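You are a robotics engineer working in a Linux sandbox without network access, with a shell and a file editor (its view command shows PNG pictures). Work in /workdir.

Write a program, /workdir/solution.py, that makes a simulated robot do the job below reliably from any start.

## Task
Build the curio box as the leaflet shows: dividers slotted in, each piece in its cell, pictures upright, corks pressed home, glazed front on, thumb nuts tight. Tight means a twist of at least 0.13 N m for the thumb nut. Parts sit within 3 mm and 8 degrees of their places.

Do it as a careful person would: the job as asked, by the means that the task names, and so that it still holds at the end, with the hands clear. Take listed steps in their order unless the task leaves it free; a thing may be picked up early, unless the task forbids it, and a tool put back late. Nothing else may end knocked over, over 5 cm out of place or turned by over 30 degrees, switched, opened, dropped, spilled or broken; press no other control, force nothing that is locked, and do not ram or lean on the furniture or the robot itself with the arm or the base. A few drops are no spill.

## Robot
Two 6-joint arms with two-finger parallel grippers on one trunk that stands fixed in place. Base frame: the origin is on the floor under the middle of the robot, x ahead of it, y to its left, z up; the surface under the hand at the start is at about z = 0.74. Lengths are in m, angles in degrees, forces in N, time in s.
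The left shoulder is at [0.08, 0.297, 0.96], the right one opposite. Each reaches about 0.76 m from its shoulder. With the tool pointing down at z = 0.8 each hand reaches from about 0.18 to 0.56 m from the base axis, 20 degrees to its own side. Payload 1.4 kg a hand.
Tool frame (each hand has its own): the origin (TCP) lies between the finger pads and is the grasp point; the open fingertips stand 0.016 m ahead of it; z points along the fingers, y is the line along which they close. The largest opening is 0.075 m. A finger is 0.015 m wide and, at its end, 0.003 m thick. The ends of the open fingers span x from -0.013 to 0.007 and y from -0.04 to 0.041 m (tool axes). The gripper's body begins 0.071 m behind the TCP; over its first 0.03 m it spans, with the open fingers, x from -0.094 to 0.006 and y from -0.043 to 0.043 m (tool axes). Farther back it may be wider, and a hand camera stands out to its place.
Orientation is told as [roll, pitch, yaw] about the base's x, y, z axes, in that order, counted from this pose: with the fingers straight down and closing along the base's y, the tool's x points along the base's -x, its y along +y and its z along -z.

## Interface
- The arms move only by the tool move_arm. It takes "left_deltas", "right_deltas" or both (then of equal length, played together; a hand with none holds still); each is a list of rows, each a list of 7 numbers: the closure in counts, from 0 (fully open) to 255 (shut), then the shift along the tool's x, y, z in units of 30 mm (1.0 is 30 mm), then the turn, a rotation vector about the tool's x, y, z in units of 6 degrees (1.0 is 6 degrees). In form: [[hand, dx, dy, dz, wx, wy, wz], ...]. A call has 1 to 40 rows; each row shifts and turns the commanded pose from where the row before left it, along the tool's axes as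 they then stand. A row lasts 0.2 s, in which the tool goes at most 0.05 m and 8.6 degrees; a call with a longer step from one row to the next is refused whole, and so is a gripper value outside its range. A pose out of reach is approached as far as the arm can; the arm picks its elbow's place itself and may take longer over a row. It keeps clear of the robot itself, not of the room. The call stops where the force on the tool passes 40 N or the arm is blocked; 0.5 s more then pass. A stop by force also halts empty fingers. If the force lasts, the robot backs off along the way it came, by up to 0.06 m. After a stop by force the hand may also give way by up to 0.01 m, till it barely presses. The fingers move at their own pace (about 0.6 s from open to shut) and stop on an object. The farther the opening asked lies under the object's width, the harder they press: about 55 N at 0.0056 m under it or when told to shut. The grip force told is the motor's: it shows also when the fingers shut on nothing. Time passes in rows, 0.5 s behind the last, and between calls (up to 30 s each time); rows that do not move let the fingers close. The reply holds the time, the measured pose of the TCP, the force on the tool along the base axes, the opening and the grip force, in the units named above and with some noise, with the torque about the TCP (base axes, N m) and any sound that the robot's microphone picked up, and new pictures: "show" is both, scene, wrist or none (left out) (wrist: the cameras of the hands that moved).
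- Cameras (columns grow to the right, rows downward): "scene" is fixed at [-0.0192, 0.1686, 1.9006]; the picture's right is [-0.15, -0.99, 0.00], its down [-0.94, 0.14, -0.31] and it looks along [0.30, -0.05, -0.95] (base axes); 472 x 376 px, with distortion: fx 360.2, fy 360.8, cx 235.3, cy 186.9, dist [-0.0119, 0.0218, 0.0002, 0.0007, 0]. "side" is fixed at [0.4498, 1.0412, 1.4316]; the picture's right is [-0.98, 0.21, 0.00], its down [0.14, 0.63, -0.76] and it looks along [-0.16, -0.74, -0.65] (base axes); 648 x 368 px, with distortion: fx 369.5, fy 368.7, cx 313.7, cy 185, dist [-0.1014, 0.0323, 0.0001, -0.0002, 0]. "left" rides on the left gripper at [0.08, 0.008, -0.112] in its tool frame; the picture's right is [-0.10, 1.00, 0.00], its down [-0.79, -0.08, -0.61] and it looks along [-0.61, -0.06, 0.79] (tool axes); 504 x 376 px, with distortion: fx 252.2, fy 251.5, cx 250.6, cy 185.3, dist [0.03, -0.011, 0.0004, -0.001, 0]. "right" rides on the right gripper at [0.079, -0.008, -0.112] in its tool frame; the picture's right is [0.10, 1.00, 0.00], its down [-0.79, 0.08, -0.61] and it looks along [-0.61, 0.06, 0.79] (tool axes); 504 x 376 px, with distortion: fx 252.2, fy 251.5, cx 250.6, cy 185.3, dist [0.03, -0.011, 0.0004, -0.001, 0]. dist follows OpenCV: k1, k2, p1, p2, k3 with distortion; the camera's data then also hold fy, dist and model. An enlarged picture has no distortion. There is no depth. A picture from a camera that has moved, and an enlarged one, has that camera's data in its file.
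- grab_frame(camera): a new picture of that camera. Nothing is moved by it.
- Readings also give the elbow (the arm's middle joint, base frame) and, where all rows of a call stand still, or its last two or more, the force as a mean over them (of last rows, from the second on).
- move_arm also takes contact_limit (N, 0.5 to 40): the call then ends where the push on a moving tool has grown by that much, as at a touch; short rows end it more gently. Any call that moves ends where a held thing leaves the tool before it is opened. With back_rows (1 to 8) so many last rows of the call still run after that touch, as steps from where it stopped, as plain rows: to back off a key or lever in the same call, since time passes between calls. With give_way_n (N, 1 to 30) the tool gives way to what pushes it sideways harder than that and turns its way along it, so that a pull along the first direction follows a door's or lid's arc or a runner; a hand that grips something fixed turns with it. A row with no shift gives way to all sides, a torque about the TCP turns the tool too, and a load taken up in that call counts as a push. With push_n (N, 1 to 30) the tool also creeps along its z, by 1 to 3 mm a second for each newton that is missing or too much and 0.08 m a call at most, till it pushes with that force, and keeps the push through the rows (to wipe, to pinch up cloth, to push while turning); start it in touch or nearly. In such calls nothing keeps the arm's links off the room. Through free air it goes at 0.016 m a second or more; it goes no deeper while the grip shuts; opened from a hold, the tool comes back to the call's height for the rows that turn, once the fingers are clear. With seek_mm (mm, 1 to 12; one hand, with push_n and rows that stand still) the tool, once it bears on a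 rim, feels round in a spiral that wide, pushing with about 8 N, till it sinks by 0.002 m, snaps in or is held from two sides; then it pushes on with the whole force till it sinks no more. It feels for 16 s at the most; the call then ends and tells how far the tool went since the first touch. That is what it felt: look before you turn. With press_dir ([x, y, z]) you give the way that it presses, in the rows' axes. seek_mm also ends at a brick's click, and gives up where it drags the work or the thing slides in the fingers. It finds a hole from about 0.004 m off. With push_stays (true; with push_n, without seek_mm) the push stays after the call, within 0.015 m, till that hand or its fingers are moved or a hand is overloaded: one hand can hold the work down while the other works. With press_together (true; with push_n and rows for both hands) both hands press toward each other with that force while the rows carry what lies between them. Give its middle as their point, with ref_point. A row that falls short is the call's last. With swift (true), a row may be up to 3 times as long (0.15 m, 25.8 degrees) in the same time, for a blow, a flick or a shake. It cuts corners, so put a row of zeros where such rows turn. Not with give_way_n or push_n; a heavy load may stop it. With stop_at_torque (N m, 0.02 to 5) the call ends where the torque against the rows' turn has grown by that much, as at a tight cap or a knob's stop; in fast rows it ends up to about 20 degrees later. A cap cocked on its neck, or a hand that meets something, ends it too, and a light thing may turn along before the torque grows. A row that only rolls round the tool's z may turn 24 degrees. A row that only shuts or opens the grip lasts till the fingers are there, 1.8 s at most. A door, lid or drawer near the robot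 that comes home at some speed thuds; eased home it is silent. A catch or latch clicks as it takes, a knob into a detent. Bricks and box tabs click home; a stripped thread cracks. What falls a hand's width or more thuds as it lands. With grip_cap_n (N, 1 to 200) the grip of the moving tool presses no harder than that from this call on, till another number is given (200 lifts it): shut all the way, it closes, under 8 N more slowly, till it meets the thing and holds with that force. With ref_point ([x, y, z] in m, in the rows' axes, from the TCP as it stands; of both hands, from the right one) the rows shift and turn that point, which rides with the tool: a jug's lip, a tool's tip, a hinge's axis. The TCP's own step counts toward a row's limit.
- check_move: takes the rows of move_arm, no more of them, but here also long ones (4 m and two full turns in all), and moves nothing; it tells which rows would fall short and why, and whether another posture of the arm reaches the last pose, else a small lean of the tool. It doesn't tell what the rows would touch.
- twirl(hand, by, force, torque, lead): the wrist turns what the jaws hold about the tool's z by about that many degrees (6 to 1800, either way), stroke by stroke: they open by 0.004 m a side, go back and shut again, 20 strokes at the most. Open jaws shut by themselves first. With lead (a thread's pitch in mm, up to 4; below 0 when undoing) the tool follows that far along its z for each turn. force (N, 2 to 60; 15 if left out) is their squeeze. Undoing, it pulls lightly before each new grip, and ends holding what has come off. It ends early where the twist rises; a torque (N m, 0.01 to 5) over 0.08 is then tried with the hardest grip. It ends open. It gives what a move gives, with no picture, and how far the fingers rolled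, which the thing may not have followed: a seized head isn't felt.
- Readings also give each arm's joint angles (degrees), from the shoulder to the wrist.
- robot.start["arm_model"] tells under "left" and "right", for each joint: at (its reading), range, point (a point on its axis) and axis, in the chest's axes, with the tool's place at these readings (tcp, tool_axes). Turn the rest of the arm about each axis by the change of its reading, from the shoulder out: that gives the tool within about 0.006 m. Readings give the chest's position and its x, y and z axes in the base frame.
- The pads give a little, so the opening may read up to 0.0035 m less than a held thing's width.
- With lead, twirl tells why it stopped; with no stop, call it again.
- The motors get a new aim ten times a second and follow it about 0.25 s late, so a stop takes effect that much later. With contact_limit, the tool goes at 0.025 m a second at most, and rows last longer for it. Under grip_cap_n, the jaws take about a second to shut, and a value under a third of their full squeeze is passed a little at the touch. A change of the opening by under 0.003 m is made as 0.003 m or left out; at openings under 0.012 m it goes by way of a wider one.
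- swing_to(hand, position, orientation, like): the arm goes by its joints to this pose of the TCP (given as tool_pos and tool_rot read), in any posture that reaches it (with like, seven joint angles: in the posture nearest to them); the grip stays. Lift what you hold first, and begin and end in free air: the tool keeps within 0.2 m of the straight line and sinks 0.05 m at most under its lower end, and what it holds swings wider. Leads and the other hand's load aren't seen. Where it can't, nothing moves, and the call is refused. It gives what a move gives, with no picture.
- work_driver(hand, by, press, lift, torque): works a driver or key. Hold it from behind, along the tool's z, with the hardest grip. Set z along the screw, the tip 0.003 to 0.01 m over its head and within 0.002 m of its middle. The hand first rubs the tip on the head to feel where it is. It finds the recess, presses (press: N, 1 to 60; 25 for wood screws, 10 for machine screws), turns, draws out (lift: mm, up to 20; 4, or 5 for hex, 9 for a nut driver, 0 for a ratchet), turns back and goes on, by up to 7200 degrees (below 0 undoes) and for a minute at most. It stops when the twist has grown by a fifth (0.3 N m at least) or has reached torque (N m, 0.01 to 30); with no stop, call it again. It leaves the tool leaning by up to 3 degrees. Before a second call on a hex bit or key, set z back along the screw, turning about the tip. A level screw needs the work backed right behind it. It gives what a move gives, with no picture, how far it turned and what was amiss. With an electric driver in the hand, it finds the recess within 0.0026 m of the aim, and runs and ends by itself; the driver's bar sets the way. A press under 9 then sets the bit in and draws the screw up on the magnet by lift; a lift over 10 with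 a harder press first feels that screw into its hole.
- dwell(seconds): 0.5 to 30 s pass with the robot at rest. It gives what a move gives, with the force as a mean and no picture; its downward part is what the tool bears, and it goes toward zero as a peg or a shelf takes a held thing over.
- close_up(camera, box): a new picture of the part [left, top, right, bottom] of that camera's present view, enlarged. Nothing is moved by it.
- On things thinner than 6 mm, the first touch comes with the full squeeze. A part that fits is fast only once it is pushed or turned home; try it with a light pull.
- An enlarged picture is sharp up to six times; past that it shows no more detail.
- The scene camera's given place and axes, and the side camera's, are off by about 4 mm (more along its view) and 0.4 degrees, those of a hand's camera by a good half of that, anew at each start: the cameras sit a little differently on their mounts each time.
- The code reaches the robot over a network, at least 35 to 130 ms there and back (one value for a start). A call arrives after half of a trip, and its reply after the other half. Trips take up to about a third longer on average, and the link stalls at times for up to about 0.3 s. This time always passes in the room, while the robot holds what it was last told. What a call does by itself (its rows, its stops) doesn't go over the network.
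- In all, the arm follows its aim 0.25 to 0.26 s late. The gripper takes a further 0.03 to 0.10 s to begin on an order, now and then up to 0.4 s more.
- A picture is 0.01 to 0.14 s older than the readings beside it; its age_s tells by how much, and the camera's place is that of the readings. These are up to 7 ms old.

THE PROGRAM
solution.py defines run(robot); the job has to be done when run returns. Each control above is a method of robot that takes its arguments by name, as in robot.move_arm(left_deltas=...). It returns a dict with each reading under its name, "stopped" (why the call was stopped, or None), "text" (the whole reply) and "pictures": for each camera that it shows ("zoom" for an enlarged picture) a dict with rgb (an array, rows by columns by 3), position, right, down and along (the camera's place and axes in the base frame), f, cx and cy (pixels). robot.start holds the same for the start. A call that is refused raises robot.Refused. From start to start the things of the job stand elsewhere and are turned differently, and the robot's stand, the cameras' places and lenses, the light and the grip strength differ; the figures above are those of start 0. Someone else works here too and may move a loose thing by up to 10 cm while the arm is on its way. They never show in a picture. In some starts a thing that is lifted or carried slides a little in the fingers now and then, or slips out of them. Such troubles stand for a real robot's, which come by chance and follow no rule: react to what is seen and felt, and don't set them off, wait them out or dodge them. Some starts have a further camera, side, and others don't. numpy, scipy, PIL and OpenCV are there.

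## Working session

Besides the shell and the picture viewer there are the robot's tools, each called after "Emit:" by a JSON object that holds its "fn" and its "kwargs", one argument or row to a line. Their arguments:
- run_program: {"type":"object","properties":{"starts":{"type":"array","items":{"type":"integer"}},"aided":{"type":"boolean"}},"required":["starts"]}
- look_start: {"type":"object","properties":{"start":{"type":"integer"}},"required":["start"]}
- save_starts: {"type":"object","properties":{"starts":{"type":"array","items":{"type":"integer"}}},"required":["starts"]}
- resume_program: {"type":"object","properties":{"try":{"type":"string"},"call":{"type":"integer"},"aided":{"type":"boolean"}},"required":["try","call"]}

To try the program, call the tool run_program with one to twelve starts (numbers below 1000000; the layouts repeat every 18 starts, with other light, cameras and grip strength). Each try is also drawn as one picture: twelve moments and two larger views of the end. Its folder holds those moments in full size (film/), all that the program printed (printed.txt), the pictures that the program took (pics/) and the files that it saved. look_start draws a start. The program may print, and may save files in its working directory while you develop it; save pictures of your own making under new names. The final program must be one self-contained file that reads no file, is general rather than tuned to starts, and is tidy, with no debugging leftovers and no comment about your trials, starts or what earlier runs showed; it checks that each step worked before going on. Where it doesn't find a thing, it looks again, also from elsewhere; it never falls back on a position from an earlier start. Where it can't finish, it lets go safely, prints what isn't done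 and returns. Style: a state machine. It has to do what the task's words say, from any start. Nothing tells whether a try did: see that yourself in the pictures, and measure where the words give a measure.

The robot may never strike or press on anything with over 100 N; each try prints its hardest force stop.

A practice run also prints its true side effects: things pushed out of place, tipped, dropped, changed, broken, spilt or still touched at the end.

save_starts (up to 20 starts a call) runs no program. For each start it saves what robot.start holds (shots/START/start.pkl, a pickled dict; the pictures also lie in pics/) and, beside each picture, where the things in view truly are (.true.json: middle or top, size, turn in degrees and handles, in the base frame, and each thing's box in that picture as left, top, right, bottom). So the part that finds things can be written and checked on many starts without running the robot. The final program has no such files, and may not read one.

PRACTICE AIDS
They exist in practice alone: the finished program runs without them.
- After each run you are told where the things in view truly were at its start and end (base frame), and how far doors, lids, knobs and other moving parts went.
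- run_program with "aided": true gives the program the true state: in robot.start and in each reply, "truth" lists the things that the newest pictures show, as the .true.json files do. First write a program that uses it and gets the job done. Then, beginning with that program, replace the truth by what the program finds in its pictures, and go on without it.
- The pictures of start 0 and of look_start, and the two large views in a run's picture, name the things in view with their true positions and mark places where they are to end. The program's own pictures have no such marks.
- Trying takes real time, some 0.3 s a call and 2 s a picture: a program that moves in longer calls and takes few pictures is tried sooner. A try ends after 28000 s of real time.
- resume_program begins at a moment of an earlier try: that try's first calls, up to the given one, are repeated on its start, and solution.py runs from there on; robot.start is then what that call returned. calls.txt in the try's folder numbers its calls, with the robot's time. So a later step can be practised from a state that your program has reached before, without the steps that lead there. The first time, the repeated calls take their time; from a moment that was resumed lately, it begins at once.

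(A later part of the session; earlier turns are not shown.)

```bash
cd /workdir && grep -v -e kept -e "head pan" runs/059_start2021/log.txt | awk '/== choose long divider/{f=1} f' | head -110 | cut -c1-200; cat src/p9*.py
```

```text
== choose long divider call 56 t 99 cpu 10 mem 246
  route [639.8 -262.3] None
  shift (2.43 [0.0 -0.0 0.0 | 0.0 0.0 -24.0] 0.00)
== approach short divider call 57 t 99 cpu 13 mem 246
  rack (0.81) 294 [-1.5 0.3 0.0 | 0.0 -0.0 0.1] home [-1.5 0.3 0.0 | 0.0 -0.0 0.1]
  hover 0.98 63 [-0.0 -0.1 0.1 | -0.0 -0.0 0.0]
== shift short divider call 60 t 106 cpu 13 mem 246
  at grip [-0.4 0.8 1.4 | -0.2 -0.3 -0.2] [-2.4 -0.8 0.6]
  shut 2.40 50.30 [-0.3 -0.4 1.7 | 0.0 -0.3 -0.3] [2.3 -0.1 1.0]
  rack truth (([642.0 -260.0 22.0] 0) ([606.0 -181.0 22.0] 0) ([609.0 -341.0 22.0] 0) ([574.0 -261.0 22.0] 0))
  shifted [-1.5 -1.1 -1.3 | -0.1 -0.1 -0.2] [-3.8 -1.5 -0.2] 2.40 (([642.0 -273.0 22.0] 0) ([638.0 -188.0 22.0] 0) ([582.0 -337.0 22.0] 0) ([578.0 -249.0 24.0] 0))
  rack (0.79) 281 [0.9 1.2 0.0 | 0.0 -0.0 1.7] home [0.7 2.3 0.0 | 0.0 -0.0 -22.1]
  rack truth (([642.0 -274.0 22.0] 0) ([638.0 -188.0 22.0] 0) ([581.0 -337.0 22.0] 0) ([578.0 -249.0 22.0] 0))
== choose short divider call 74 t 119 cpu 13 mem 246
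  route [639.8 -275.8] (8.07 insert right 48.00 40.42 -4.00 [495.7 91.5])
== approach long divider call 75 t 119 cpu 14 mem 246
  rack (0.80) 402 [-2.2 -0.1 0.1 | -0.0 -0.0 -0.1] home [-1.4 3.0 0.1 | -0.0 -0.0 -22.2]
  hover 0.96 114 [-0.0 0.2 0.1 | -0.0 -0.0 -0.0]
== grip long divider call 78 t 122 cpu 14 mem 246
  at grip [-0.8 0.0 -0.2 | 0.2 -0.0 -0.1] [-0.7 -0.5 0.4]
  shut 2.10 49.90 [-0.2 1.1 0.2 | -0.5 -0.0 0.2] [2.8 -0.3 2.5]
  rack (0.78) 291 [-0.6 -0.2 0.0 | -0.0 -0.0 0.1] home [-2.0 3.0 0.0 | -0.0 -0.0 -22.1]
== insert long divider call 88 t 132 cpu 14 mem 246
  over [0.1 0.4 0.5 | -0.1 -0.1 0.1] (0.82 462)
helper 47 0.93
  large 0.96 225 [-1.3 0.1 0.1 | -0.0 0.3 0.0]
  look [-1.2 0.5 80.0 | 0.2 -0.0 0.3] (0.81 626) [-0.4 -0.5 0.0]
  large 0.89 340 [0.1 0.1 0.3 | -0.0 0.0 -0.1]
  look [3.0 4.0 58.3 | 0.3 1.3 -0.1] (0.83 488) [1.6 0.2 1.0]
  large 0.84 354 [0.6 0.2 0.2 | -0.0 -0.1 -0.0]
  look [0.9 -0.9 41.8 | 0.3 1.3 0.1] (0.84 462) [-0.1 -0.1 0.8]
  large 0.85 355 [-0.5 -0.1 -0.4 | -0.1 0.0 0.0]
  look [-0.6 -0.2 44.9 | -0.0 1.6 -0.0] (0.85 465) [-0.7 0.1 1.4]
  large 0.87 351 [-0.1 -0.0 0.0 | 0.0 0.0 0.0]
  look [-1.3 -0.1 36.4 | 0.0 1.5 0.0] (0.83 447) [1.2 -0.3 0.3]
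  large 0.89 346 [-0.1 -0.0 -0.1 | 0.0 -0.0 -0.0]
  look [-1.1 -0.3 30.6 | 0.2 1.6 0.1] (0.85 417) [-2.5 -2.1 2.1]
  large 0.89 345 [0.1 0.0 -0.1 | -0.0 -0.2 -0.0]
  look [-0.8 -0.3 29.5 | 0.1 2.0 0.1] (0.88 411) [3.5 0.7 0.2]
  large 0.90 342 [0.2 -0.1 0.1 | -0.1 -1.8 0.1]
  look [-1.0 -0.1 26.6 | -0.5 3.2 0.2] (0.82 420) [-4.1 -3.8 3.0]
  large 0.94 338 [0.4 -0.0 -0.1 | 0.0 -2.7 0.0]
  look [-1.1 -0.3 24.6 | -0.9 4.1 -0.0] (0.79 428) [-2.2 -4.5 2.0]
  large 0.91 336 [0.5 -0.0 0.2 | -0.1 -3.4 -0.0]
  look [-1.3 0.1 23.6 | -0.8 4.6 -0.0] (0.78 424) [-1.5 -2.3 3.0]
  large 0.93 335 [0.5 -0.0 0.0 | 0.1 -4.1 0.0]
  look [-1.6 0.1 21.9 | -0.6 5.4 -0.1] (0.77 418) [-2.5 -2.7 3.4]
  large 0.94 332 [0.5 -0.0 0.2 | -0.0 -4.8 -0.0]
  look [-2.0 0.1 20.7 | -0.6 6.0 -0.1] (0.76 415) [1.1 -1.7 2.9]
  large 0.92 327 [0.7 -0.0 0.1 | 0.1 -4.9 0.0]
  look [-2.1 0.0 20.8 | -0.6 6.1 -0.2] (0.75 419) [0.9 -2.0 2.9]
  large 0.93 324 [0.8 -0.0 0.4 | -0.0 -6.3 0.0]
  look [-2.7 0.2 19.0 | -0.4 7.1 -0.2] (0.74 406) [0.2 -0.8 3.1]
  large 0.96 327 [0.4 0.1 0.1 | 0.1 -2.5 0.0]
  look [-0.8 -0.0 13.6 | 0.8 3.2 0.0] (0.82 384) [3.0 1.3 1.5]
TROUBLE long divider it doesn't go in
== recover long divider call 158 t 198 cpu 22 mem 246
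TROUBLE long divider the right arm has no free way
== recover long divider call 160 t 204 cpu 22 mem 246
find_case 0.82 0.82 [1.3 0.1 0.0 | -0.0 -0.0 0.5] [3.6 -5.2 0.0 | -0.0 -0.0 -0.5]
== insert long divider call 165 t 215 cpu 23 mem 246
  over [0.1 -0.3 0.1 | -0.1 -0.0 0.1] (0.86 525)
helper 28 0.87
  large 0.92 297 [-0.2 -0.0 -0.3 | -0.4 -0.1 0.2]
  look [31.8 -37.3 63.8 | -5.1 -4.0 -0.1] (0.84 474) [-1.2 -1.8 0.1]
  large 0.92 310 [0.0 -0.0 0.4 | 0.2 -0.0 -0.0]
  look [14.7 -12.2 52.5 | -1.3 -0.1 -0.2] (0.86 494) [0.9 -1.3 1.0]
  large 0.96 311 [-0.8 0.1 0.2 | 0.0 -0.2 -0.1]
  look [8.8 -11.5 40.1 | -1.5 0.5 0.0] (0.83 452) [0.2 -0.9 0.3]
  large 0.94 312 [1.2 -0.0 -0.2 | -0.2 0.1 0.1]
  look [10.6 -12.5 41.0 | -1.5 -0.0 0.0] (0.83 454) [0.4 0.1 0.4]
  large 0.94 312 [-0.0 -0.0 -0.0 | -0.0 0.0 0.0]
  look [7.8 -9.4 42.6 | -0.9 0.5 -0.1] (0.86 443) [-0.2 -0.4 -0.1]
  large 0.94 312 [0.0 -0.0 -0.0 | 0.0 0.0 0.0]
  look [7.8 -9.5 41.2 | -1.0 0.6 -0.1] (0.83 452) [2.2 1.6 -0.3]
  large 0.94 312 [-0.0 0.0 0.0 | 0.0 0.1 -0.0]
  look [10.3 -12.6 37.6 | -1.6 -0.2 -0.1] (0.83 468) [0.1 -0.8 0.8]
  large 0.96 310 [-0.4 0.0 0.3 | 0.1 -0.0 -0.0]
  look [10.3 -11.0 38.1 | -1.5 0.2 -0.1] (0.82 479) [-0.5 -0.1 0.2]
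  large 0.96 306 [-0.0 0.0 -0.5 | -0.1 0.2 -0.0]
  look [14.1 -17.6 33.6 | -2.6 -1.3 0.1] (0.84 431) [1.6 0.3 -0.6]
  large 0.95 308 [-0.1 0.1 0.1 | 0.0 0.0 0.0]
  look [13.5 -16.9 33.6 | -2.5 -1.2 -0.1] (0.84 432) [-1.0 -1.0 3.1]
  large 0.96 312 [0.3 -0.0 -0.0 | 0.1 0.4 0.0]
  look [12.9 -13.9 32.9 | -2.0 -1.5 -0.8] (0.84 441) [-1.0 -0.7 4.4]
  large 0.94 308 [-0.1 -0.0 -0.1 | -0.1 1.3 -0.0]
  look [3.9 -6.0 33.7 | -0.1 -0.9 0.1] (0.83 464) [-0.9 0.0 2.3]
  large 0.95 311 [-0.0 -0.0 0.0 | 0.0 -0.2 0.0]
  look [-5.2 0.4 33.7 | 0.2 2.2 0.2] (0.81 451) [-0.4 -0.6 0.6]
  large 0.94 308 [0.1 -0.0 -0.1 | -0.0 -0.2 -0.0]
  look [4.7 -5.4 37.3 | -1.1 0.7 -0.0] (0.85 454) [-0.2 -0.6 0.7]
  large 0.59 312 [0.7 -0.0 0.8 | 0.3 0.2 0.0]
  look [6.3 -6.1 36.0 | -1.0 0.3 -0.0] (0.85 449) [0.1 -0.1 0.3]
  large 0.95 311 [-0.9 0.0 -0.7 | -0.3 1.1 0.0]
  look [7.4 -9.8 33.0 | -1.9 -1.2 0.0] (0.83 451) [2.6 1.3 0.4]
  large 0.90 307 [1.8 0.2 0.6 | -0.8 0.1 0.1]
  look [-5.2 7.6 45.0 | 0.8 2.4 0.1] (0.87 535) [-0.2 -0.4 -0.7]
  large 0.93 309 [-2.0 -0.0 -0.3 | 0.3 -0.1 -0.1]
  look [-7.6 7.9 54.1 | 1.6 2.6 0.0] (0.86 524) [3.9 2.2 -1.6]
  large 0.95 310 [-0.3 -0.1 -0.4 | 0.1 0.0 0.1]
  look [-3.7 3.4 45.8 | 0.4 1.7 0.3] (0.85 516) [4.5 2.8 -0.9]
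  large 0.95 310 [0.1 0.0 -0.1 | 0.1 -0.0 -0.0]
  look [-2.1 1.9 43.8 | 0.3 1.6 0.1] (0.86 497) [3.0 0.9 -0.3]
  large 0.96 310 [0.0 -0.1 0.1 | 0.3 0.0 0.0]
  look [-1.8 1.2 37.8 | 0.6 1.6 -0.0] (0.86 458) [2.3 1.4 -0.2]
  large 0.97 309 [-0.1 0.1 -0.0 | 0.1 -0.3 -0.1]
  look [-2.2 -0.1 31.1 | 0.5 2.0 0.0] (0.82 473) [4.2 1.9 0.5]
  large 0.94 312 [0.5 -0.1 -0.0 | -0.0 -0.6 0.0]
  look [-3.5 1.6 33.7 | 0.5 2.4 0.2] (0.82 463) [0.3 -0.4 -0.4]
  large 0.95 310 [-0.2 0.1 0.2 | -0.0 -0.4 -0.1]


# ---------------------------------------------------------------------------------------------
# Feeding a held part into its place

class Insertion:
    """Guides a held part by sight. Poses called `relative` are told from the part's goal.

    For a large part, the other arm is the `helper`: its camera shows from the side how the part hangs in the fingers.
    """
    SPOTS = np.array([(0, 0, 0), (-0.8, 0, 0), (0.8, 0, 0), (0, -0.7, 0), (0, 0.7, 0), (-1.6, 0, 0), (1.6, 0, 0)])
    RISE = 6

    def __init__(self, bench, arm, helper, part, held, goal):
        self.bench, self.arm, self.helper, self.part, self.held, self.goal = bench, arm, helper, part, held, goal
        self.depth, self.bias, self.tool = part.entry - part.goal[2, 3], np.zeros(6), arm.pose
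        self.fixes = {}

    def tool_at(self, relative):
        return self.goal @ relative @ inv(self.held)

    def helper_pose(self, terrain):
        """The pose from which the other hand has the best view of the part, clear of the working arm."""
        arm, helper, part = self.arm, self.helper, self.part
        busy = cKDTree(np.vstack([body_points(arm, arm.angles(self.tool_at(at(z=z)))) for z in (0, 0.04, 0.09)]))
        marks = apply(raised(self.goal, self.depth), part.outline[::1 + len(part.outline) // 60])
        holder = (self.tool_at(at(z=self.depth)), arm.hand()[1] + [WRIST, CAMERA])
        face = self.goal[:3, 1] if part.kind == "divider" else UP
        options = []
        for yaw, lean, distance, row in itertools.product(np.arange(0, 131, 15) * np.sign(SHOULDER[arm.side][1]),
                                                          (0, 12, 24, 36, 48), (0.29, 0.33, 0.38), (-0.15, -0.36)):
            pose = looking_at(helper, marks.mean(0), pointing(yaw * DEG, lean * DEG), distance, row)
            q, camera = helper.angles(pose), pose @ helper.calibration.mounts[helper.side]
            if helper.slack(q) < 6 * DEG or camera[0, 3] < 0.15:
                continue
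            body = body_points(helper, q)
            if terrain.clearance(body - UP * 0.02, 12) and busy.query(body[::3])[0].min() > 0.085 + 0.01 * min(part.tries, 3):
                local, rays = apply(inv(camera), marks), marks - camera[:3, 3]
                seen = np.mean((np.abs(local[:, :2] / local[:, 2:]) < [0.93, 0.7]).all(1)
                               & (cast([holder, helper.hand(pose)], camera[:3, 3], rays)[1] > 1))
                options.append((seen**2 * min(abs(unit(rays.mean(0)) @ face), 0.55) / distance**0.5, pose))
        note("helper", len(options), max([o[0] for o in options] + [0]))  #D
        return max(options, key=lambda option: option[0])[1] if options else None

    def sight(self, arm, hiding):
        """Like the bench's sight. Where the camera is too low to show the case, the last correction holds."""
        picture, tool = self.bench.sight(arm, hiding, self.fixes.get(arm))
        self.fixes[arm] = tool @ inv(arm.pose)
        return picture, tool

    def look(self, wide=False):
        """The part's relative pose."""
        picture, self.tool = self.sight(self.arm, [(self.arm.pose @ self.held, self.part.bulk)])
        if not self.part.small:
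            self.fit_large(picture, wide)
        elif wide:
            pose = self.tool @ self.held
            fit = self.bench.close_fit(self.arm, picture, self.tool, self.part, pose, [0.002, 0.0005, 0.002, 0.01, 0.03, 0.01])
            note("  in hand", fit.score, inv(self.tool) @ fit.pose @ inv(self.held))  #D
            if fit.score > 0.6 and np.abs(apply(fit.pose, self.part.points) - apply(pose, self.part.points)).max() > 1.2 * MM:
                self.held = inv(self.tool) @ fit.pose
        relative = inv(self.goal) @ self.tool @ self.held
        note("  look", relative, self.bench.score, self.arm.force)  #D
        return relative

    def fit_large(self, picture, wide):
        """Measures how a large part hangs in the fingers."""
        bench, part, tool = self.bench, self.part, self.tool
        pictures, holder = [picture], (tool, self.arm.hand()[1] + [CAMERA])
        scenery = [TABLE, (bench.case, bench.marks()), holder]
        if self.helper:
            side, stand = self.sight(self.helper, [holder, (tool @ self.held, part.bulk)])
            pictures.insert(0, close_up(bench.robot, self.helper.side, side, part.around(tool @ self.held, [1.1, 1.1, 1.4])))
            scenery.append(self.helper.hand(stand))

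        def fitted(pose, **search):
            return Fit(pictures, pose, part.solids, scenery, [0.004, 0.0005, 0.004, 0.01, 0.05, 0.004], axes=tool,
                       blind=part.kind == "divider", **search)

        def turned(angles):
            return [tool @ at(z=0.012) @ frame(rot_y(angle * DEG)) @ at(z=-0.012) @ held for angle in angles]

        held = part.pinched(self.held, self.held[1, :3].round())
        fit = fitted(tool @ held)
        if wide or fit.score < 0.7:
            fit = max(fit, fitted(tool @ held, reach=14, variants=turned(range(-12, 13, 2))), key=lambda fit: fit.score)
        if part.kind == "divider" and fit.score < 0.62:
            tipped = [fitted(pose, reach=30) for pose in turned(range(-54, 55, 3))]
            fit = max([fit] + [other for other in tipped if other.score > 0.56 + 1.5 / (other.count + 1) ** 0.5], key=lambda fit: fit.score)
        if part.kind == "divider" and fit.score < 0.88:
            slid = [fitted(fit.pose @ at(x * MM)) for x in (-9, -6, -3, 3, 6, 9)]
            fit = max([fit] + [other for other in slid if other.score > fit.score + 0.02], key=lambda fit: fit.score)
        note("  large", fit.score, fit.count, inv(tool) @ fit.pose @ inv(self.held))  #D
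        DEV["fit"] = fit  #D
        if fit.score < 0.6: keep("large", pictures[0], fit, scenery)  #D
        if fit.score > (0.55 if part.kind == "divider" else 0.45):
            self.held = inv(tool) @ fit.pose

    def straighten(self):
        """Measures the part in the fingers. A divider that has tipped in them is set on the rim, which turns it back."""
        held, slope = self.held, self.look(wide=True)[2, 0]
        if self.part.kind == "divider" and abs(slope) > 0.18:
            hover, rest = self.arm.aim, self.goal @ at(-np.sign(slope) * 0.025, 0.008, self.depth - 0.005) @ inv(held)
            self.arm.line(raised(hover, 0.04), raised(rest, 0.08))
            self.arm.line(rest, step=8 * MM, pause=2)
            self.arm.line(raised(rest, 0.04), hover, pause=2)
            self.look(wide=True)

    def align(self, wanted, probes, tolerance):
        """Comes down again and again, learning the arm's error, till the probes are where `wanted` puts them."""
        rounds = [(1.0, 0.01)] * (not self.bias.any()) + [(gain, 0) for gain in (0.8, 0.6, 0.5, 0.5, 0.4, 0.4, 0.4)]
        for gain, height in rounds:
            target = raised(self.tool_at(wanted), height)
            self.arm.come_down(target, self.bias)
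            reached = self.look()
            if norm((self.tool - target)[:3, 3]) > 0.03:
                raise Trouble("the hand is held back")
            if (np.abs(apply(reached, probes) - apply(wanted, probes)) < np.multiply(tolerance, MM)).all():
                break
            self.bias += (self.arm.angles(target) - self.arm.angles(self.tool)) * gain
        return reached

    def command(self, poses):
        self.arm.swing(*(self.arm.angles(self.tool_at(relative)) + self.bias for relative in poses))

    def drop_in(self):
        """Lowers the part into its seat, starting a little elsewhere each time it bears on the rim. Tells whether it is in."""
        arm, kind = self.arm, self.part.kind
        probes = np.array([(x, y, 0) for x, y in {"front": STUDS, "block": [(-15, -20), (15, 20)]}.get(kind, [(0, 0)])]) * MM

        def height():
            offsets = apply(self.look(), probes) - probes
            return offsets[:, 2].max() if np.abs(offsets[:, :2]).max() < 3.2 * MM else np.inf

        ahead, entered = rot_z(yaw_of(inv(self.held) @ frame(DOWN))), max(self.depth - 2 * MM, self.depth / 2)
        for x, y, _ in self.SPOTS * MM @ ahead.T:
            reached = self.align(at(x, y, self.depth + 4.5 * MM), probes, (0.5, 0.45, 2) if len(probes) == 1 else (0.65, 0.65, 2.5))
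            arm.sink(reached[2, 3] - self.depth + 4.5 * MM)
            now = height()
            if now > entered:
                arm.wiggle(2 * MM, 1)
                now = height()
            for depth, limit in ((self.depth, 1.7), (2 * MM, 2.6), (3 * MM, 2.6)) if now < entered else ():
                arm.sink(depth, 4)
                arm.wiggle(2 * MM, 1)
                if height() < min(limit * MM, entered):
                    return True
            if kind == "block" and 0.8 * MM < abs(now - self.depth) < 2.5 * MM:
                self.rest_on_rim(now)
            arm.line(raised(self.tool_at(at(x, y, self.depth)), 0.012), step=10 * MM)
        return False

    def rest_on_rim(self, height):
        """Corrects the part's distance from the camera, as it bears on the rim of its seat and seems to be at this height."""
        ray = self.held[:3, 3] - self.arm.calibration.mounts[self.arm.side][:3, 3]
        self.held = shifted(self.held, ray * 0.8 * (self.depth - height) / (self.tool[2, :3] @ ray))

    def slot_in(self):
        """Feeds a divider in, first the end near the hand, then the other one. Tells whether it is down."""
        grip, half = inv(self.held), self.part.points[:, 0].max()
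        end = np.sign(grip[0, 3] if abs(grip[0, 3]) > 0.012 else grip[0, 0])
        ends = np.array([[end * half, 0, 0], [-end * half, 0, 0]])

        def posed(height, rise, near=0.0, far=0.0, back=0.0):
            """The near end at a height over the rim, the far end higher, each of them aside, and both drawn back (all in mm)."""
            turn = rot_z(end * (near - far) * MM / 2 / half) @ rot_y(end * rise * MM / 2 / half)
            return at(end * (half + back * MM), near * MM, self.depth + height * MM) @ frame(turn) @ at(-end * half)

        def offsets():
            """How far each end is from the mouth of its groove, in mm."""
            return (apply(self.look(), ends) - ends - UP * self.depth) / MM

        def enters(index, aside):
            """Lowers one end into its groove, and moves it to and fro where it bears on the rim."""
            height, back = (-4, 0) if index == 0 else (-5 - self.RISE, 1.5)
            self.command([posed(height + above, self.RISE, aside, aside, back) for above in (4, 2, 0)])
            for amount in (3, 6, 9, 0):
                now = offsets()[:index + 1]
                if now[index, 2] < -1.5 - 0.5 * index or not amount:
                    return now[index, 2] < -1.5 and (np.abs(now[:, :2]) < 2.2).all()
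                self.command([posed(height, self.RISE, aside + way * amount * (1 - index), aside + way * amount * (1 + index / 2), back)
                              for way in (0.5, 1, 1, 0, -0.5, -1, -1, 0, 0.5, 0)])

        for aside in (0, 0.5, -0.5):
            self.align(posed(4, self.RISE, aside, aside), ends, [(0.8, 0.45, 2), (3, 0.8, 3)])
            if enters(0, aside) and enters(1, aside):
                break
            self.command([posed(height, self.RISE, aside, aside) for height in (0, 6, 12)])
        else:
            return False
        height = -4 - self.RISE / 2
        for _ in range(8):
            self.command([posed(height - step, 0) for step in (4, 8, 12)])
            now = offsets()[:, 2]
            if now.mean() > height - 2:
                if now.max() < 4 - self.depth / MM:
                    return True
                self.arm.wiggle(2 * MM)
            height = now.mean()
        return False
```

```bash
cd /workdir && cat src/p3*.py | cut -c1-220 | head -75; sed -n 1,110p src/p6*.py
```

```text
# ---------------------------------------------------------------------------------------------
# Models, in millimetres, each with its origin under its middle

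MAT, DARK, SHADE, PAPER = (165, 178, 156), (74, 73, 75), (30, 29, 30), (205, 190, 160)
BRASS, FINGER = (205, 160, 60), (58, 58, 60)
PIGMENT = {"blue": (80, 118, 188), "red": (190, 84, 72), "green": (96, 158, 84)}
THREAD = {"red": (160, 45, 50), "black": (55, 52, 58)}
PAINT = {"watch": (197, 189, 182), "bee": (225, 191, 105), "fish": (235, 168, 108)}
DRAWINGS = {
    "watch": "8858567577 5625246374 2222223243 2111112224 1124332115 2357774416 2456865505 "
             "4675458713 4688478713 4577667505 3466656217 5346330068 6643003798 5787778887",
    "bee": "4445689987 4555689986 5545578886 5544346665 5554015665 3334005433 3222003333 "
           "4443114676 4433015575 4433014565 4544444554 5555544444 5555544444 4555544444",
    "fish": "4434237654 3443023665 3343003554 3345435444 3345423444 3454422344 4675322343 "
            "5775322333 6665322333 8764323333 9853223343 9844213343 7644114344 6433223434"}
CELLS = {"blue jar": (-96, 32), "bee block": (-32, 32), "red reel": (32, 32), "green jar": (96, 32),
         "watch block": (-96, -32), "red jar": (-32, -32), "fish block": (32, -32), "black reel": (96, -32)}
STUDS = [(-131, -67), (131, 67), (131, -67), (-131, 67)]
FLOOR, SEAT_TOP, PEG_TOP, RIM, STUD_TOP = 6.0, 11.0, 28.0, 42.0, 55.5


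def dim(colour, share=0.58):
    return tuple(share * np.array(colour))


def slab(x, y, z0, z1, top, side, middle=(0, 0), step=6 * MM):
    return Box((middle[0] - x / 2, middle[1] - y / 2, z0), (middle[0] + x / 2, middle[1] + y / 2, z1), top, side, step)


def fence(outer, inner, z0, z1, top, side, middle=(0, 0)):
    bars = []
    for sign in (-1, 1):
        x, y = np.add(middle, sign * np.add(outer, inner) / 4)
        bars += [slab(outer[0], (outer[1] - inner[1]) / 2, z0, z1, top, side, (middle[0], y)),
                 slab((outer[0] - inner[0]) / 2, outer[1], z0, z1, top, side, (x, middle[1]))]
    return bars


def case_model():
    lining = FLOOR + 0.2
    solids = [slab(253, 125, 1, lining, PAPER, SHADE)] + fence((271, 143), (253, 125), 1, RIM, DARK, SHADE)
    solids += [Round(x, y, 2.43, RIM, STUD_TOP, BRASS, dim(BRASS, 0.9), count=8) for x, y in STUDS]
    for name, (x, y) in CELLS.items():
        variety, kind = name.split()
        if kind == "jar":
            solids += [Round(x, y, 17.95, lining, SEAT_TOP, PIGMENT[variety], dim(PIGMENT[variety]), bore=14.6)]
        elif kind == "reel":
            solids += [Round(x, y, 17.6, lining, lining + 0.3, THREAD[variety], THREAD[variety]),
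                       Round(x, y, 3.42, lining, PEG_TOP - 1, (215, 175, 130), (130, 95, 60), count=8)]
        else:
            solids += fence((38.15, 48.15), (31.25, 41.25), lining, SEAT_TOP, (190, 145, 105), (50, 35, 20), (x, y))
    return solids


@functools.lru_cache(maxsize=None)
def finger_models(width_mm, colour=UNKNOWN, margin=0.0):
    """Both fingers in the tool frame. A section gives z, the near and the far edge's x and the thickness."""
    sections = [(16.3, 5.5, -6, 0.5), (14.3, 7, -7.7, 2), (6, 7, -15.2, 3.6), (-4, 7, -22.4, 5.2), (-14, 7, -29, 7.4),
                (-26, 7, -36.2, 12.5), (-40, 7, -59, 18.3), (-56, 7, -80, 25), (-70, 7, -80, 25)]
    return [Hull([(x, sign * (width_mm / 2 + 0.5 + y), z + margin) for z, near, far, thick in pair
                  for x in (near + margin, far - margin) for y in (-margin, thick + margin)], colour, 2 * MM)
            for sign in (-1, 1) for pair in zip(sections, sections[1:])]


def jar_model(colour):
    return [Round(0, 0, 12, 1.8, 15, colour, dim(np.add(colour, MAT), 0.33), count=40)]


def reel_model(thread):
    pale = (232, 193, 148)
    return [Round(0, 0, 12.94, 26.9, 30, pale, dim(pale, 0.7), count=40), Round(0, 0, 3.96, 30, 30.02, SHADE, SHADE),
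            Round(0, 0, 12.24, 3.1, 26.9, SHADE, dim(thread, 0.65), count=40),
            Round(0, 0, 12.94, 0, 3.1, pale, dim(pale, 0.7), count=40)]


# ---------------------------------------------------------------------------------------------
# The parts, and ways to grip and move them

HOVER, RELEASE = 45 * MM, 7 * MM
ROUND = np.arange(24) * 15 * DEG
LEANS = np.array([20, 10, 30, 0, 40, -10, 48, -20]) * DEG
FINGERTIP = np.array([5, 0, 16]) * MM
PALM_EDGES, PLATE_CORNER = PALM.edges()[0], np.array([0.168, np.inf, TABLE_Z + 0.123])
NUT_OPENING, NUT_CAUGHT, NUT_SEATED, CORK_HOME = 32 * MM, 53.1, 48.4, 23.5


class Part:
    """One piece of the kit. `goal` is its pose in the case, `entry` the height at which it meets its seat,
    `tips` how far over its foot the fingertips stay, and `turns` the turns that leave it the same."""

    def __init__(self, name, solids, goal, entry, tips, widths, turns, bulk=None):
        self.name, self.kind, self.solids, self.bulk = name, name.split()[-1], solids, bulk or solids
        self.goal, self.entry, self.tips = at(*np.array(goal[:3]) * MM, *goal[3:]), entry * MM, tips * MM
        self.widths, self.turns = np.array(widths) * MM, turns
        self.small = self.kind not in ("divider", "front")
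        self.points = np.vstack([solid.corners() for solid in self.bulk])
        self.outline = self.points[::4] if self.small else np.vstack([solid.edges(np.ones(3))[0] for solid in solids])[::4]
        self.middle = (self.points.min(0) + self.points.max(0)) / 2
        self.pose, self.placed, self.done, self.tries, self.failed = None, False, False, 0, []

    def dislike(self, arm, grip):
        """What speaks against holding it like this, after the routes that have failed."""
        return sum(0.7 + 1.5 * (abs(route.grip[2, 2] - grip[2, 2]) < 0.01) for route in self.failed if route.arm is arm)

    def width(self, grip):
        return grip[:2, 1] ** 2 @ self.widths / norm(grip[:2, 1]) ** 2

    def opening(self, grip):
        """How wide the jaws come down on it."""
        return self.width(grip) + 14 * MM * (1 + abs(grip[2, 1]))

    def around(self, pose, factor):
        return apply(pose, (self.points - self.middle) * factor + self.middle)

    def pinched(self, held, across):
        """Its pose in the tool's frame, squared up and centred by the jaws, which close along `across` in its frame."""
        if self.kind != "front":
            held = frame(rot(np.cross(held[:3, :3] @ across, [0, 1, 0]))) @ held
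        return shifted(held, [0, -apply(held, self.middle)[1], 0])

    def grips(self, banks=(0, -4, 4)):
        """Ways to hold it: how little each is liked, the tool's pose in the part's frame as it closes, and the
        pose that it has afterwards. These differ where a banked hand takes a divider that then tips into line."""
        yaws = np.arange(4) * np.pi / 2 if self.kind == "block" else [0.0]
        shifts = np.array([0, -0.25, 0.25, -0.5, 0.5, -0.72, 0.72]) * self.points[:, 0].max()
        for yaw, lean, shift, bank in itertools.product(yaws, LEANS, *((shifts, banks) if self.kind == "divider" else ([0], [0]))):
            cost = ((lean - 15 * DEG) / (25 * DEG)) ** 2 + (shift / 0.04) ** 2 + 0.3 * (len(yaws) > 1 and np.cos(yaw) > 0.5)
            grip, pivot = grip_at(yaw, lean, self.tips, shift), at(z=self.tips + 5 * MM)
            yield cost + abs(bank) / 2, pivot @ frame(rot_x(bank * DEG)) @ inv(pivot) @ grip, grip


def grip_at(yaw, lean, tips, shift=0.0):
    """The tool over a point on the x axis, with the lowest corner of its fingertips at the height `tips`."""
    axes = pointing(yaw, lean)
    height = tips + 5 * MM * np.cos(lean) + 6 * MM * abs(np.sin(lean))
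    return frame(axes, np.array([shift, 0, height]) - axes[:, 2] * 11 * MM)


def kit():
    """The parts in the leaflet's order."""
    both = np.array([0, np.pi])
    parts = [Part("long divider", LONG_DIVIDER, (0, 0, FLOOR), RIM, 22, (3, 3), both)]
    parts += [Part("short divider", SHORT_DIVIDER, (x, 0, FLOOR, np.pi / 2), RIM, 22, (3, 3), both) for x in (-64, 0, 64)]
    parts += [Part(f"{name} jar", jar_model(colour), (*CELLS[f"{name} jar"], FLOOR), SEAT_TOP, 9, (28, 28), ROUND, GLASS)
              for name, colour in PIGMENT.items()]
    parts += [Part("cork", CORK, (*CELLS[f"{name} jar"], CORK_HOME + 1.7), FLOOR + 23, 8, (23, 23), ROUND)
              for name in PIGMENT]
    parts += [Part(f"{name} reel", reel_model(colour), (*CELLS[f"{name} reel"], FLOOR), PEG_TOP, 10, (25, 25), ROUND)
              for name, colour in THREAD.items()]
    parts += [Part(f"{name} block", [slab(30, 40, 0, 26, colour, dim(colour, 0.65), step=2 * MM)],
                   (*CELLS[f"{name} block"], FLOOR), SEAT_TOP, 10, (30, 40), [0.0]) for name, colour in PAINT.items()]
    parts += [Part("glazed front", FRONT, (0, 0, RIM), STUD_TOP, 11, (20, 20), both)]
    parts += [Part("thumb nut", NUT, (x, y, NUT_CAUGHT), STUD_TOP + 1, 4.5, (20, 20), ROUND) for x, y in STUDS]
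    return parts


def strain(arm, pose, opening, terrain, rise=HOVER):
    """How awkward it is to come down to this tool pose with this opening; infinite where it can't be done."""
    q = inverse(arm.side, pose)
    if (q < JOINT_LOW).any() or (q > JOINT_HIGH).any():
        return np.inf
    off_plate = (apply(pose, PALM_EDGES) - PLATE_CORNER).max(1).min()
    if off_plate < 8 * MM:
        return np.inf
    q = arm.angles(pose)
    room = arm.slack(q)
    room = min(room, arm.slack(arm.angles(raised(pose, rise)))) if room > 3 * DEG else room
    if room < 3 * DEG:
        return np.inf
    clearance = terrain.clearance(np.vstack([apply(pose, hand_points(int(opening / MM))), arm_points(arm, q)]))
    return 15 * DEG / room + 5 / clearance + (0.012 / off_plate) ** 2 + 0.3 * q[5] ** 2 + q[0] ** 4 if clearance else np.inf


def easiest(arm, poses, opening, terrain):
    return min(((strain(arm, pose, opening, terrain), pose) for pose in poses), key=lambda option: option[0])


def stroke(arm, nut, grip, terrain):
    """The cost of screwing down a nut with this grip, the tool's pose as a stroke begins, and the stroke's angle."""
    ahead = bearing(arm.side, nut[:3, 3]) + np.arctan2(grip[0, 1], grip[1, 1])
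    poses = [at(*nut[:3, 3], ahead + a * DEG) @ grip for a in range(100, -101, -10)]
    good = "".join("x" if strain(arm, pose, NUT_OPENING, terrain, 0.03) < 5.5 else " " for pose in poses)
    longest = max(good.split(" "), key=len)
```

```bash
cd /workdir && grep -v -e kept -e "head pan" runs/059_start2021/log.txt | awk '/== choose long divider/{f=1} f' | sed -n 111,215p | grep -v "  large" | cut -c1-160; awk '$1>=88 && $1<=160' runs/059_start2021/moves.txt | cut -c1-200
```

```text
  look [-3.2 2.2 31.7 | 0.6 2.2 -0.0] (0.82 470) [5.6 2.6 -0.6]
  look [-3.9 0.3 31.4 | 0.3 2.4 0.0] (0.80 454) [6.9 5.1 0.2]
  look [1.5 -3.1 50.6 | -0.1 1.6 0.2] (0.85 526) [-2.0 -2.9 1.0]
  look [0.5 -1.3 46.0 | 0.2 1.4 -0.2] (0.85 498) [0.0 -1.1 1.2]
  look [2.6 -3.0 42.2 | -0.2 1.0 -0.2] (0.86 472) [-0.1 0.8 0.0]
  look [4.5 -6.4 40.0 | -0.8 0.7 -0.2] (0.83 463) [-0.2 -0.5 1.9]
  look [4.8 -6.5 39.2 | -1.0 0.6 -0.1] (0.84 456) [0.5 0.2 1.5]
  look [5.9 -7.3 36.2 | -1.2 0.2 0.0] (0.82 473) [1.0 -0.8 0.9]
  look [6.1 -6.9 36.1 | -1.1 0.2 -0.1] (0.81 476) [-0.4 -2.2 1.1]
  look [6.0 -6.3 34.1 | -0.9 -0.8 -0.3] (0.83 468) [-0.5 0.7 0.9]
  look [-6.2 5.1 38.2 | 1.2 1.5 0.0] (0.85 472) [0.7 1.0 -0.4]
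  look [-6.7 2.3 34.0 | 0.4 2.2 0.1] (0.81 452) [1.7 1.5 -0.4]
TROUBLE long divider it doesn't go in
== recover long divider call 312 t 342 cpu 40 mem 246
find_case 0.82 0.82 [1.4 0.0 0.0 | -0.0 -0.0 -0.0] [0.1 -0.0 0.0 | -0.0 -0.0 -0.0]
== insert long divider call 318 t 358 cpu 42 mem 246
  over [-1.2 0.5 0.3 | -0.1 -0.1 -0.1] (0.88 511)
helper 21 0.81
  look [19.8 -21.5 72.9 | -2.2 -2.3 0.1] (0.85 533) [-0.3 -0.3 0.1]
  look [7.7 -3.4 53.9 | -0.6 0.7 -0.2] (0.84 527) [-1.9 -1.3 1.0]
  look [-1.0 0.9 46.5 | 0.4 1.7 -0.0] (0.84 528) [0.1 0.7 0.1]
  look [-0.3 0.7 44.9 | 0.2 1.7 -0.1] (0.85 528) [0.2 0.0 0.6]
  look [4.0 -5.7 36.0 | -1.1 0.0 0.1] (0.85 489) [0.3 -1.6 1.1]
  look [-0.8 1.6 39.6 | 0.1 1.4 0.1] (0.82 526) [0.3 -0.1 -1.6]
  look [1.4 -0.7 39.1 | -0.4 0.6 -0.0] (0.85 520) [0.4 -1.0 -2.5]
  look [-1.0 -0.0 41.9 | -0.2 1.3 -0.1] (0.82 527) [-0.4 -0.4 0.0]
  look [0.5 -0.6 38.5 | -0.5 1.1 -0.1] (0.85 536) [4.8 3.4 -1.9]
  look [-0.9 0.4 34.9 | 0.0 1.3 -0.1] (0.85 497) [2.0 1.3 -0.7]
  look [-1.0 0.4 30.8 | 0.0 1.6 -0.0] (0.86 506) [1.7 1.0 1.1]
  look [-1.7 0.5 30.9 | 0.0 2.0 -0.1] (0.84 492) [-6.8 -5.6 0.5]
  look [-2.4 3.7 33.2 | 0.7 2.1 -0.2] (0.82 516) [0.0 -0.5 -0.2]
  look [-3.2 3.0 30.4 | 0.7 2.7 -0.1] (0.83 489) [4.3 2.4 0.7]
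  look [2.6 -1.1 50.5 | 0.3 1.6 0.1] (0.86 549) [0.2 0.2 2.1]
  look [2.1 -4.7 40.8 | -0.5 1.0 0.1] (0.84 539) [1.7 0.6 -0.3]
  look [4.6 -3.4 42.5 | -0.6 0.9 -0.2] (0.85 547) [-0.1 0.4 -0.5]
  look [4.5 -5.7 40.0 | -1.0 0.8 -0.1] (0.84 530) [0.1 -0.5 0.4]
  look [5.9 -5.8 36.3 | -1.0 0.1 -0.1] (0.83 522) [0.0 0.2 0.6]
  look [5.5 -7.1 36.4 | -1.3 0.3 0.1] (0.84 517) [0.5 -0.9 0.6]
  look [7.2 -6.0 35.7 | -1.3 -0.0 -0.1] (0.83 503) [-0.1 -0.3 0.5]
  look [4.1 -2.0 36.3 | -0.3 0.2 -0.4] (0.84 501) [-1.1 0.2 2.6]
  look [-0.3 0.3 31.2 | 0.1 -0.6 -0.0] (0.84 505) [0.0 -1.7 0.0]
  look [-0.3 0.3 25.9 | -0.5 0.6 -0.1] (0.84 489) [7.5 4.6 0.5]
  look [-0.0 0.3 16.7 | -0.4 -0.3 -0.0] (0.83 442) [1.7 1.8 -0.5]
  look [-0.2 0.2 7.3 | -0.5 -0.4 0.0] (0.82 453) [-8.1 -7.3 -0.7]
  look [-0.1 0.0 0.9 | -0.6 -0.3 0.0] (0.82 493) [-4.1 -3.6 1.4]
  look [-0.3 0.2 -0.0 | -0.4 -0.0 -0.0] (0.83 476) [2.3 0.1 3.7]
== check long divider call 438 t 456 cpu 55 mem 246
  offset 0.03 33 [0.0 0.1 -0.0 | -0.0 0.0 0.0] (0.89 508)
  true ([-0.0 1.0 24.0] tilt 0 yaw 0.00 (0.75 0.78) case [-0.2 1.5 0.0 | 0.0 0.0 0.0])
  offset 0.81 211 [-0.2 0.2 -0.1 | 0.2 -0.1 0.0] (0.88 735)
  true ([-0.0 1.0 24.0] tilt 0 yaw 0.00 (0.75 0.78) case [-0.2 1.5 0.0 | 0.0 0.0 0.0])
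== choose long divider call 443 t 466 cpu 56 mem 246
  route [637.3 -186.2] (13.32 stage right 40.00 39.57 0.00 [489.4 23.9])
  route [580.1 -335.6] (7.39 insert right 48.00 40.67 0.00 [491.6 151.8])
  route [576.8 -248.7] (6.82 insert right 48.00 40.67 -0.00 [491.6 151.8])
== approach short divider call 444 t 466 cpu 57 mem 246
  rack (0.73) 291 [-1.6 -0.3 0.0 | 0.0 -0.0 0.3] home [-3.6 3.3 0.0 | 0.0 -0.0 -21.8]
  hover 0.99 69 [0.0 -0.2 0.2 | -0.0 -0.0 -0.4]
== grip short divider call 448 t 479 cpu 58 mem 246
  at grip [0.7 -0.5 0.4 | 0.0 -0.1 0.0] [-0.6 0.3 1.1]
  shut 2.10 49.90 [0.9 -0.4 1.0 | 0.1 -0.2 0.1] [0.3 -0.6 1.3]
  rack (0.67) 206 [-3.8 0.7 0.0 | 0.0 0.0 -0.2] home [-6.9 5.4 0.0 | 0.0 0.0 -22.0]
== insert short divider call 454 t 486 cpu 58 mem 246
  over [-0.8 0.0 0.8 | 0.3 -0.0 0.1] (0.90 477)
helper 7 0.79
89 r 15 c255  p [500.2 62.7 217.9] lag [0.4 -0.8 -1.1] q [32.0 46.8 0.0 52.1 47.7 52.3 -51.0] F [-3.0 -2.0 -0.8] w 2.1 49.9
90 r 9 c255  p [501.1 64.4 129.8] lag [-0.3 -0.6 -3.1] q [32.1 49.1 0.0 68.1 29.1 52.4 -50.8] F [-0.4 -0.5 0.0] w 2.1 50.2
92 l 1 c0  p [110.0 583.4 259.4] lag [0.1 0.7 0.3] q [-79.8 4.7 0.0 94.5 71.7 90.4 0.1] F [1.1 0.8 -0.5] w 74.9 0.0
93 l 17 c0  p [355.6 127.3 173.6] lag [1.3 -0.1 0.2] q [35.0 -11.1 0.0 141.4 2.5 104.1 16.5] F [1.0 -0.2 0.3] w 74.9 0.1
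97 r 7 c255  p [503.2 61.3 107.0] lag [-2.3 1.2 -5.3] q [31.4 50.3 0.0 72.0 23.2 51.1 -50.7] F [1.6 0.2 1.0] w 2.1 50.0
101 r 7 c255  p [498.6 63.9 91.2] lag [-1.8 1.8 -4.7] q [31.9 51.1 0.0 74.4 19.9 51.5 -50.2] F [-0.1 -0.1 0.8] w 2.1 49.8
105 r 7 c255  p [499.3 65.1 93.5] lag [-1.7 1.3 -5.9] q [31.9 51.2 0.0 73.9 20.1 51.2 -49.8] F [-0.7 0.1 1.4] w 2.1 50.2
109 r 3 c255  p [499.5 65.6 85.0] lag [-2.1 0.9 -6.0] q [31.9 52.1 0.0 74.2 18.8 51.2 -49.8] F [1.2 -0.3 0.3] w 2.1 49.9
113 r 3 c255  p [499.2 65.0 78.7] lag [-1.9 -0.1 -6.8] q [31.9 52.6 0.0 74.9 17.7 51.2 -49.9] F [-2.5 -2.1 2.1] w 2.1 50.1
117 r 10 c255  p [499.2 65.6 78.0] lag [-2.0 -0.6 -6.3] q [31.9 52.7 0.0 74.8 17.6 51.0 -50.0] F [3.5 0.7 0.2] w 2.1 50.1
121 r 3 c255  p [499.4 65.4 73.4] lag [-2.2 2.3 -11.6] q [32.0 53.7 0.0 73.6 18.8 51.4 -50.3] F [-4.1 -3.8 3.0] w 2.1 49.8
125 r 3 c255  p [499.3 65.3 71.3] lag [-2.1 2.5 -11.7] q [32.3 54.5 0.0 71.5 21.5 52.7 -50.5] F [-2.2 -4.5 2.0] w 2.1 49.3
129 r 13 c255  p [499.7 65.2 66.5] lag [-2.5 2.6 -6.9] q [32.4 55.1 0.0 71.4 21.2 52.9 -50.7] F [0.6 -1.6 1.7] w 2.1 49.8
130 r 3 c255  p [499.6 65.5 70.0] lag [-2.4 2.8 -12.2] q [33.1 55.5 0.0 68.4 25.5 55.3 -51.2] F [-1.5 -2.3 3.0] w 2.1 50.4
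134 r 13 c255  p [499.9 65.2 66.2] lag [-2.7 3.1 -8.4] q [33.1 55.9 0.0 68.6 24.9 55.5 -51.4] F [-1.2 -2.5 1.4] w 2.1 50.3
135 r 4 c255  p [499.6 65.6 68.5] lag [-2.3 3.0 -11.1] q [33.9 57.0 0.0 64.7 29.9 58.1 -52.0] F [-2.5 -2.7 3.4] w 2.1 49.7
139 r 13 c255  p [499.7 65.8 65.6] lag [-2.4 2.8 -8.2] q [34.0 57.3 0.0 64.6 29.8 58.4 -52.1] F [-0.6 -2.4 2.9] w 2.1 50.3
140 r 4 c255  p [499.3 66.2 67.5] lag [-2.0 3.0 -11.5] q [35.0 59.0 0.0 59.3 35.7 61.7 -52.5] F [1.1 -1.7 2.9] w 2.1 50.5
144 r 13 c255  p [499.6 66.3 65.5] lag [-2.3 2.9 -9.5] q [35.0 59.4 0.0 59.0 35.8 61.9 -52.6] F [2.9 -0.2 3.3] w 2.1 50.6
145 r 5 c255  p [499.1 66.7 68.2] lag [-1.8 3.1 -12.9] q [36.2 62.2 0.0 51.5 43.3 65.7 -52.9] F [0.9 -2.0 2.9] w 2.1 49.9
149 r 13 c255  p [499.5 67.0 64.8] lag [-2.2 2.8 -9.5] q [36.4 62.8 0.0 51.0 43.5 66.2 -52.9] F [-1.3 -3.3 2.1] w 2.1 49.6
150 r 7 c255  p [499.4 67.1 66.1] lag [-2.1 3.5 -10.4] q [37.6 67.1 0.0 41.1 51.9 70.2 -53.0] F [0.2 -0.8 3.1] w 2.1 49.9
154 r 13 c255  p [499.5 67.4 64.5] lag [-2.2 3.2 -8.8] q [37.7 67.3 0.0 41.1 51.8 70.5 -53.0] F [-1.3 -3.2 1.6] w 2.1 50.3
155 r 10 c255  p [499.4 69.3 65.6] lag [-8.0 -2.4 -12.3] q [39.5 78.0 0.0 18.5 66.6 76.1 -52.9] F [3.0 1.3 1.5] w 2.1 49.6
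159 l 18 c0  p [110.7 582.3 259.8] lag [-0.6 1.8 -0.1] q [-79.7 4.6 0.0 94.4 72.0 90.3 0.4] F [0.2 -1.6 0.3] w 74.9 0.0
160 r 2 c255  p [483.0 53.2 107.8] lag [-1.9 0.6 2.9] q [39.2 72.4 0.0 19.7 74.2 75.9 -53.4] F [-3.4 -3.5 0.5] w 2.1 50.1
```

```bash
cd /workdir && cat > dev/t119.py <<'EOF'
import glob,re,numpy as np
rows=[]
for f in sorted(glob.glob('/workdir/runs/05[149]_start*/log.txt')):
    t=open(f).read()
    for m in re.finditer(r'== insert (long|short) divider call (\d+)(.*?)\n== (\w+)',t,re.S):
        half=128 if m.group(1)=='long' else 64
        L=np.array([[float(x) for x in l.replace('|','').split()] for l in re.findall(r'  look \[(.*?)\]',m.group(3))])
        if not len(L): continue
        lo=L[:,2]-36-half*np.abs(np.sin(np.radians(L[:,4]))); hi=L[:,2]-36+half*np.abs(np.sin(np.radians(L[:,4])))
        k=np.flatnonzero(lo<-6)
        if len(k): rows.append((f.split('/')[3],m.group(1),m.group(2),m.group(4),len(L)-k[0],' '.join(f'{a:.0f}/{b:.1f}' for a,b in zip(lo[k[0]:],hi[k[0]:])),hi[k[0]],(hi-lo)[k[0]:].max()))
print(len(rows),np.bincount([r[4] for r in rows]))
print('far first',np.percentile([r[6] for r in rows],[0,10,50,90,97,100]).round(1),'max diff',np.percentile([r[7] for r in rows],[50,90,97,100]).round(1))
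for r in rows:
    if r[4]>6 or r[7]>10: print(*r[:6])
EOF
python3 dev/t119.py | cut -c1-260
```

```text
147 [  0   0   0   0   9 106  19   5   1   1   1   1   0   0   0   1   0   0
   1   0   0   0   0   0   0   1   0   0   0   0   0   1]
far first [-9.3 -5.5 -3.6 -1.6 -1.  28.5] max diff [ 6.5  7.2 10.9 38.3]
051_start47 short 113 check 8 -14/-5.9 -13/-10.8 -18/-16.0 -21/-18.7 -25/-22.6 -30/-28.0 -35/-33.2 -35/-32.3
051_start57 long 82 check 7 -8/-1.3 -11/-1.7 -12/-3.7 -18/-18.3 -30/-29.9 -36/-35.6 -36/-35.6
051_start58 short 287 check 9 -10/-3.2 -15/-13.2 -23/-21.2 -30/-27.5 -32/-29.9 -33/-29.9 -33/-31.2 -33/-31.9 -33/-32.7
051_start88 short 138 check 15 -10/-2.9 5/11.9 3/8.3 6/11.6 3/9.2 4/10.1 4/10.0 5/11.3 -4/2.1 -8/-1.0 -16/-8.5 -18/-16.8 -28/-27.6 -36/-35.4 -36/-35.4
054_start2003 short 221 check 11 -9/-2.5 3/9.6 4/9.7 6/12.0 2/7.9 -5/1.2 -12/-5.9 -17/-15.7 -28/-26.8 -36/-35.5 -36/-35.6
054_start2005 short 163 choose 7 -8/-1.6 -11/-3.6 -15/-12.8 -25/-22.3 -33/-30.5 -36/-34.3 -36/-34.5
054_start2005 short 411 check 7 -8/-2.4 -17/-15.2 -24/-22.5 -28/-26.8 -33/-32.1 -36/-34.7 -36/-34.7
054_start2007 long 100 recover 31 -7/28.5 -1/37.6 -5/-2.6 -4/-0.8 -3/-1.7 -1/1.5 1/6.9 1/10.3 -5/0.2 -4/0.4 -5/-0.8 -4/-0.8 -3/-1.9 -1/4.2 -1/8.1 7/9.3 4/10.0 3/9.2 -4/1.4 -4/2.4 -5/2.8 -4/4.9 -4/1.3 3/9.7 4/10.6 4/10.0 -4/2.3 -4/1.9 -3/5.7 -3/5.3 -3/5.8
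054_start2015 short 163 check 7 -9/-2.4 -8/-2.2 -14/-12.2 -20/-18.9 -25/-24.6 -35/-33.5 -36/-34.3
059_start2020 long 76 check 7 -8/-1.3 -11/-1.3 -16/-8.3 -18/-17.6 -28/-27.4 -36/-35.6 -36/-36.0
059_start2021 long 88 recover 10 -9/-1.8 -11/-2.0 -17/-2.3 -21/-2.2 -23/-2.1 -26/-2.1 -29/-1.9 -29/-1.6 -33/-1.2 -30/-15.3
059_start2021 long 165 recover 25 -6/0.3 -4/-0.3 -7/2.6 -0/2.9 -1/0.7 -6/-0.3 4/14.4 12/23.9 6/13.6 4/11.4 -2/5.4 -9/-0.4 -8/3.1 -9/0.6 -10/0.8 11/18.2 7/13.1 4/8.4 2/5.6 2/4.5 -0/0.6 -0/0.5 -4/-0.1 -1/5.6 -7/2.9
059_start2021 long 318 check 18 -9/-1.6 -10/-0.6 -7/1.9 -12/0.4 11/18.1 3/7.0 4/8.5 2/5.8 0/0.5 -0/1.1 -0/-0.3 -0/0.7 -6/-3.5 -11/-8.8 -20/-18.6 -30/-27.8 -36/-34.4 -36/-36.0
059_start2026 long 62 check 6 -8/-1.7 -10/-2.0 -19/-0.0 -29/-19.1 -36/-35.6 -37/-35.7
```

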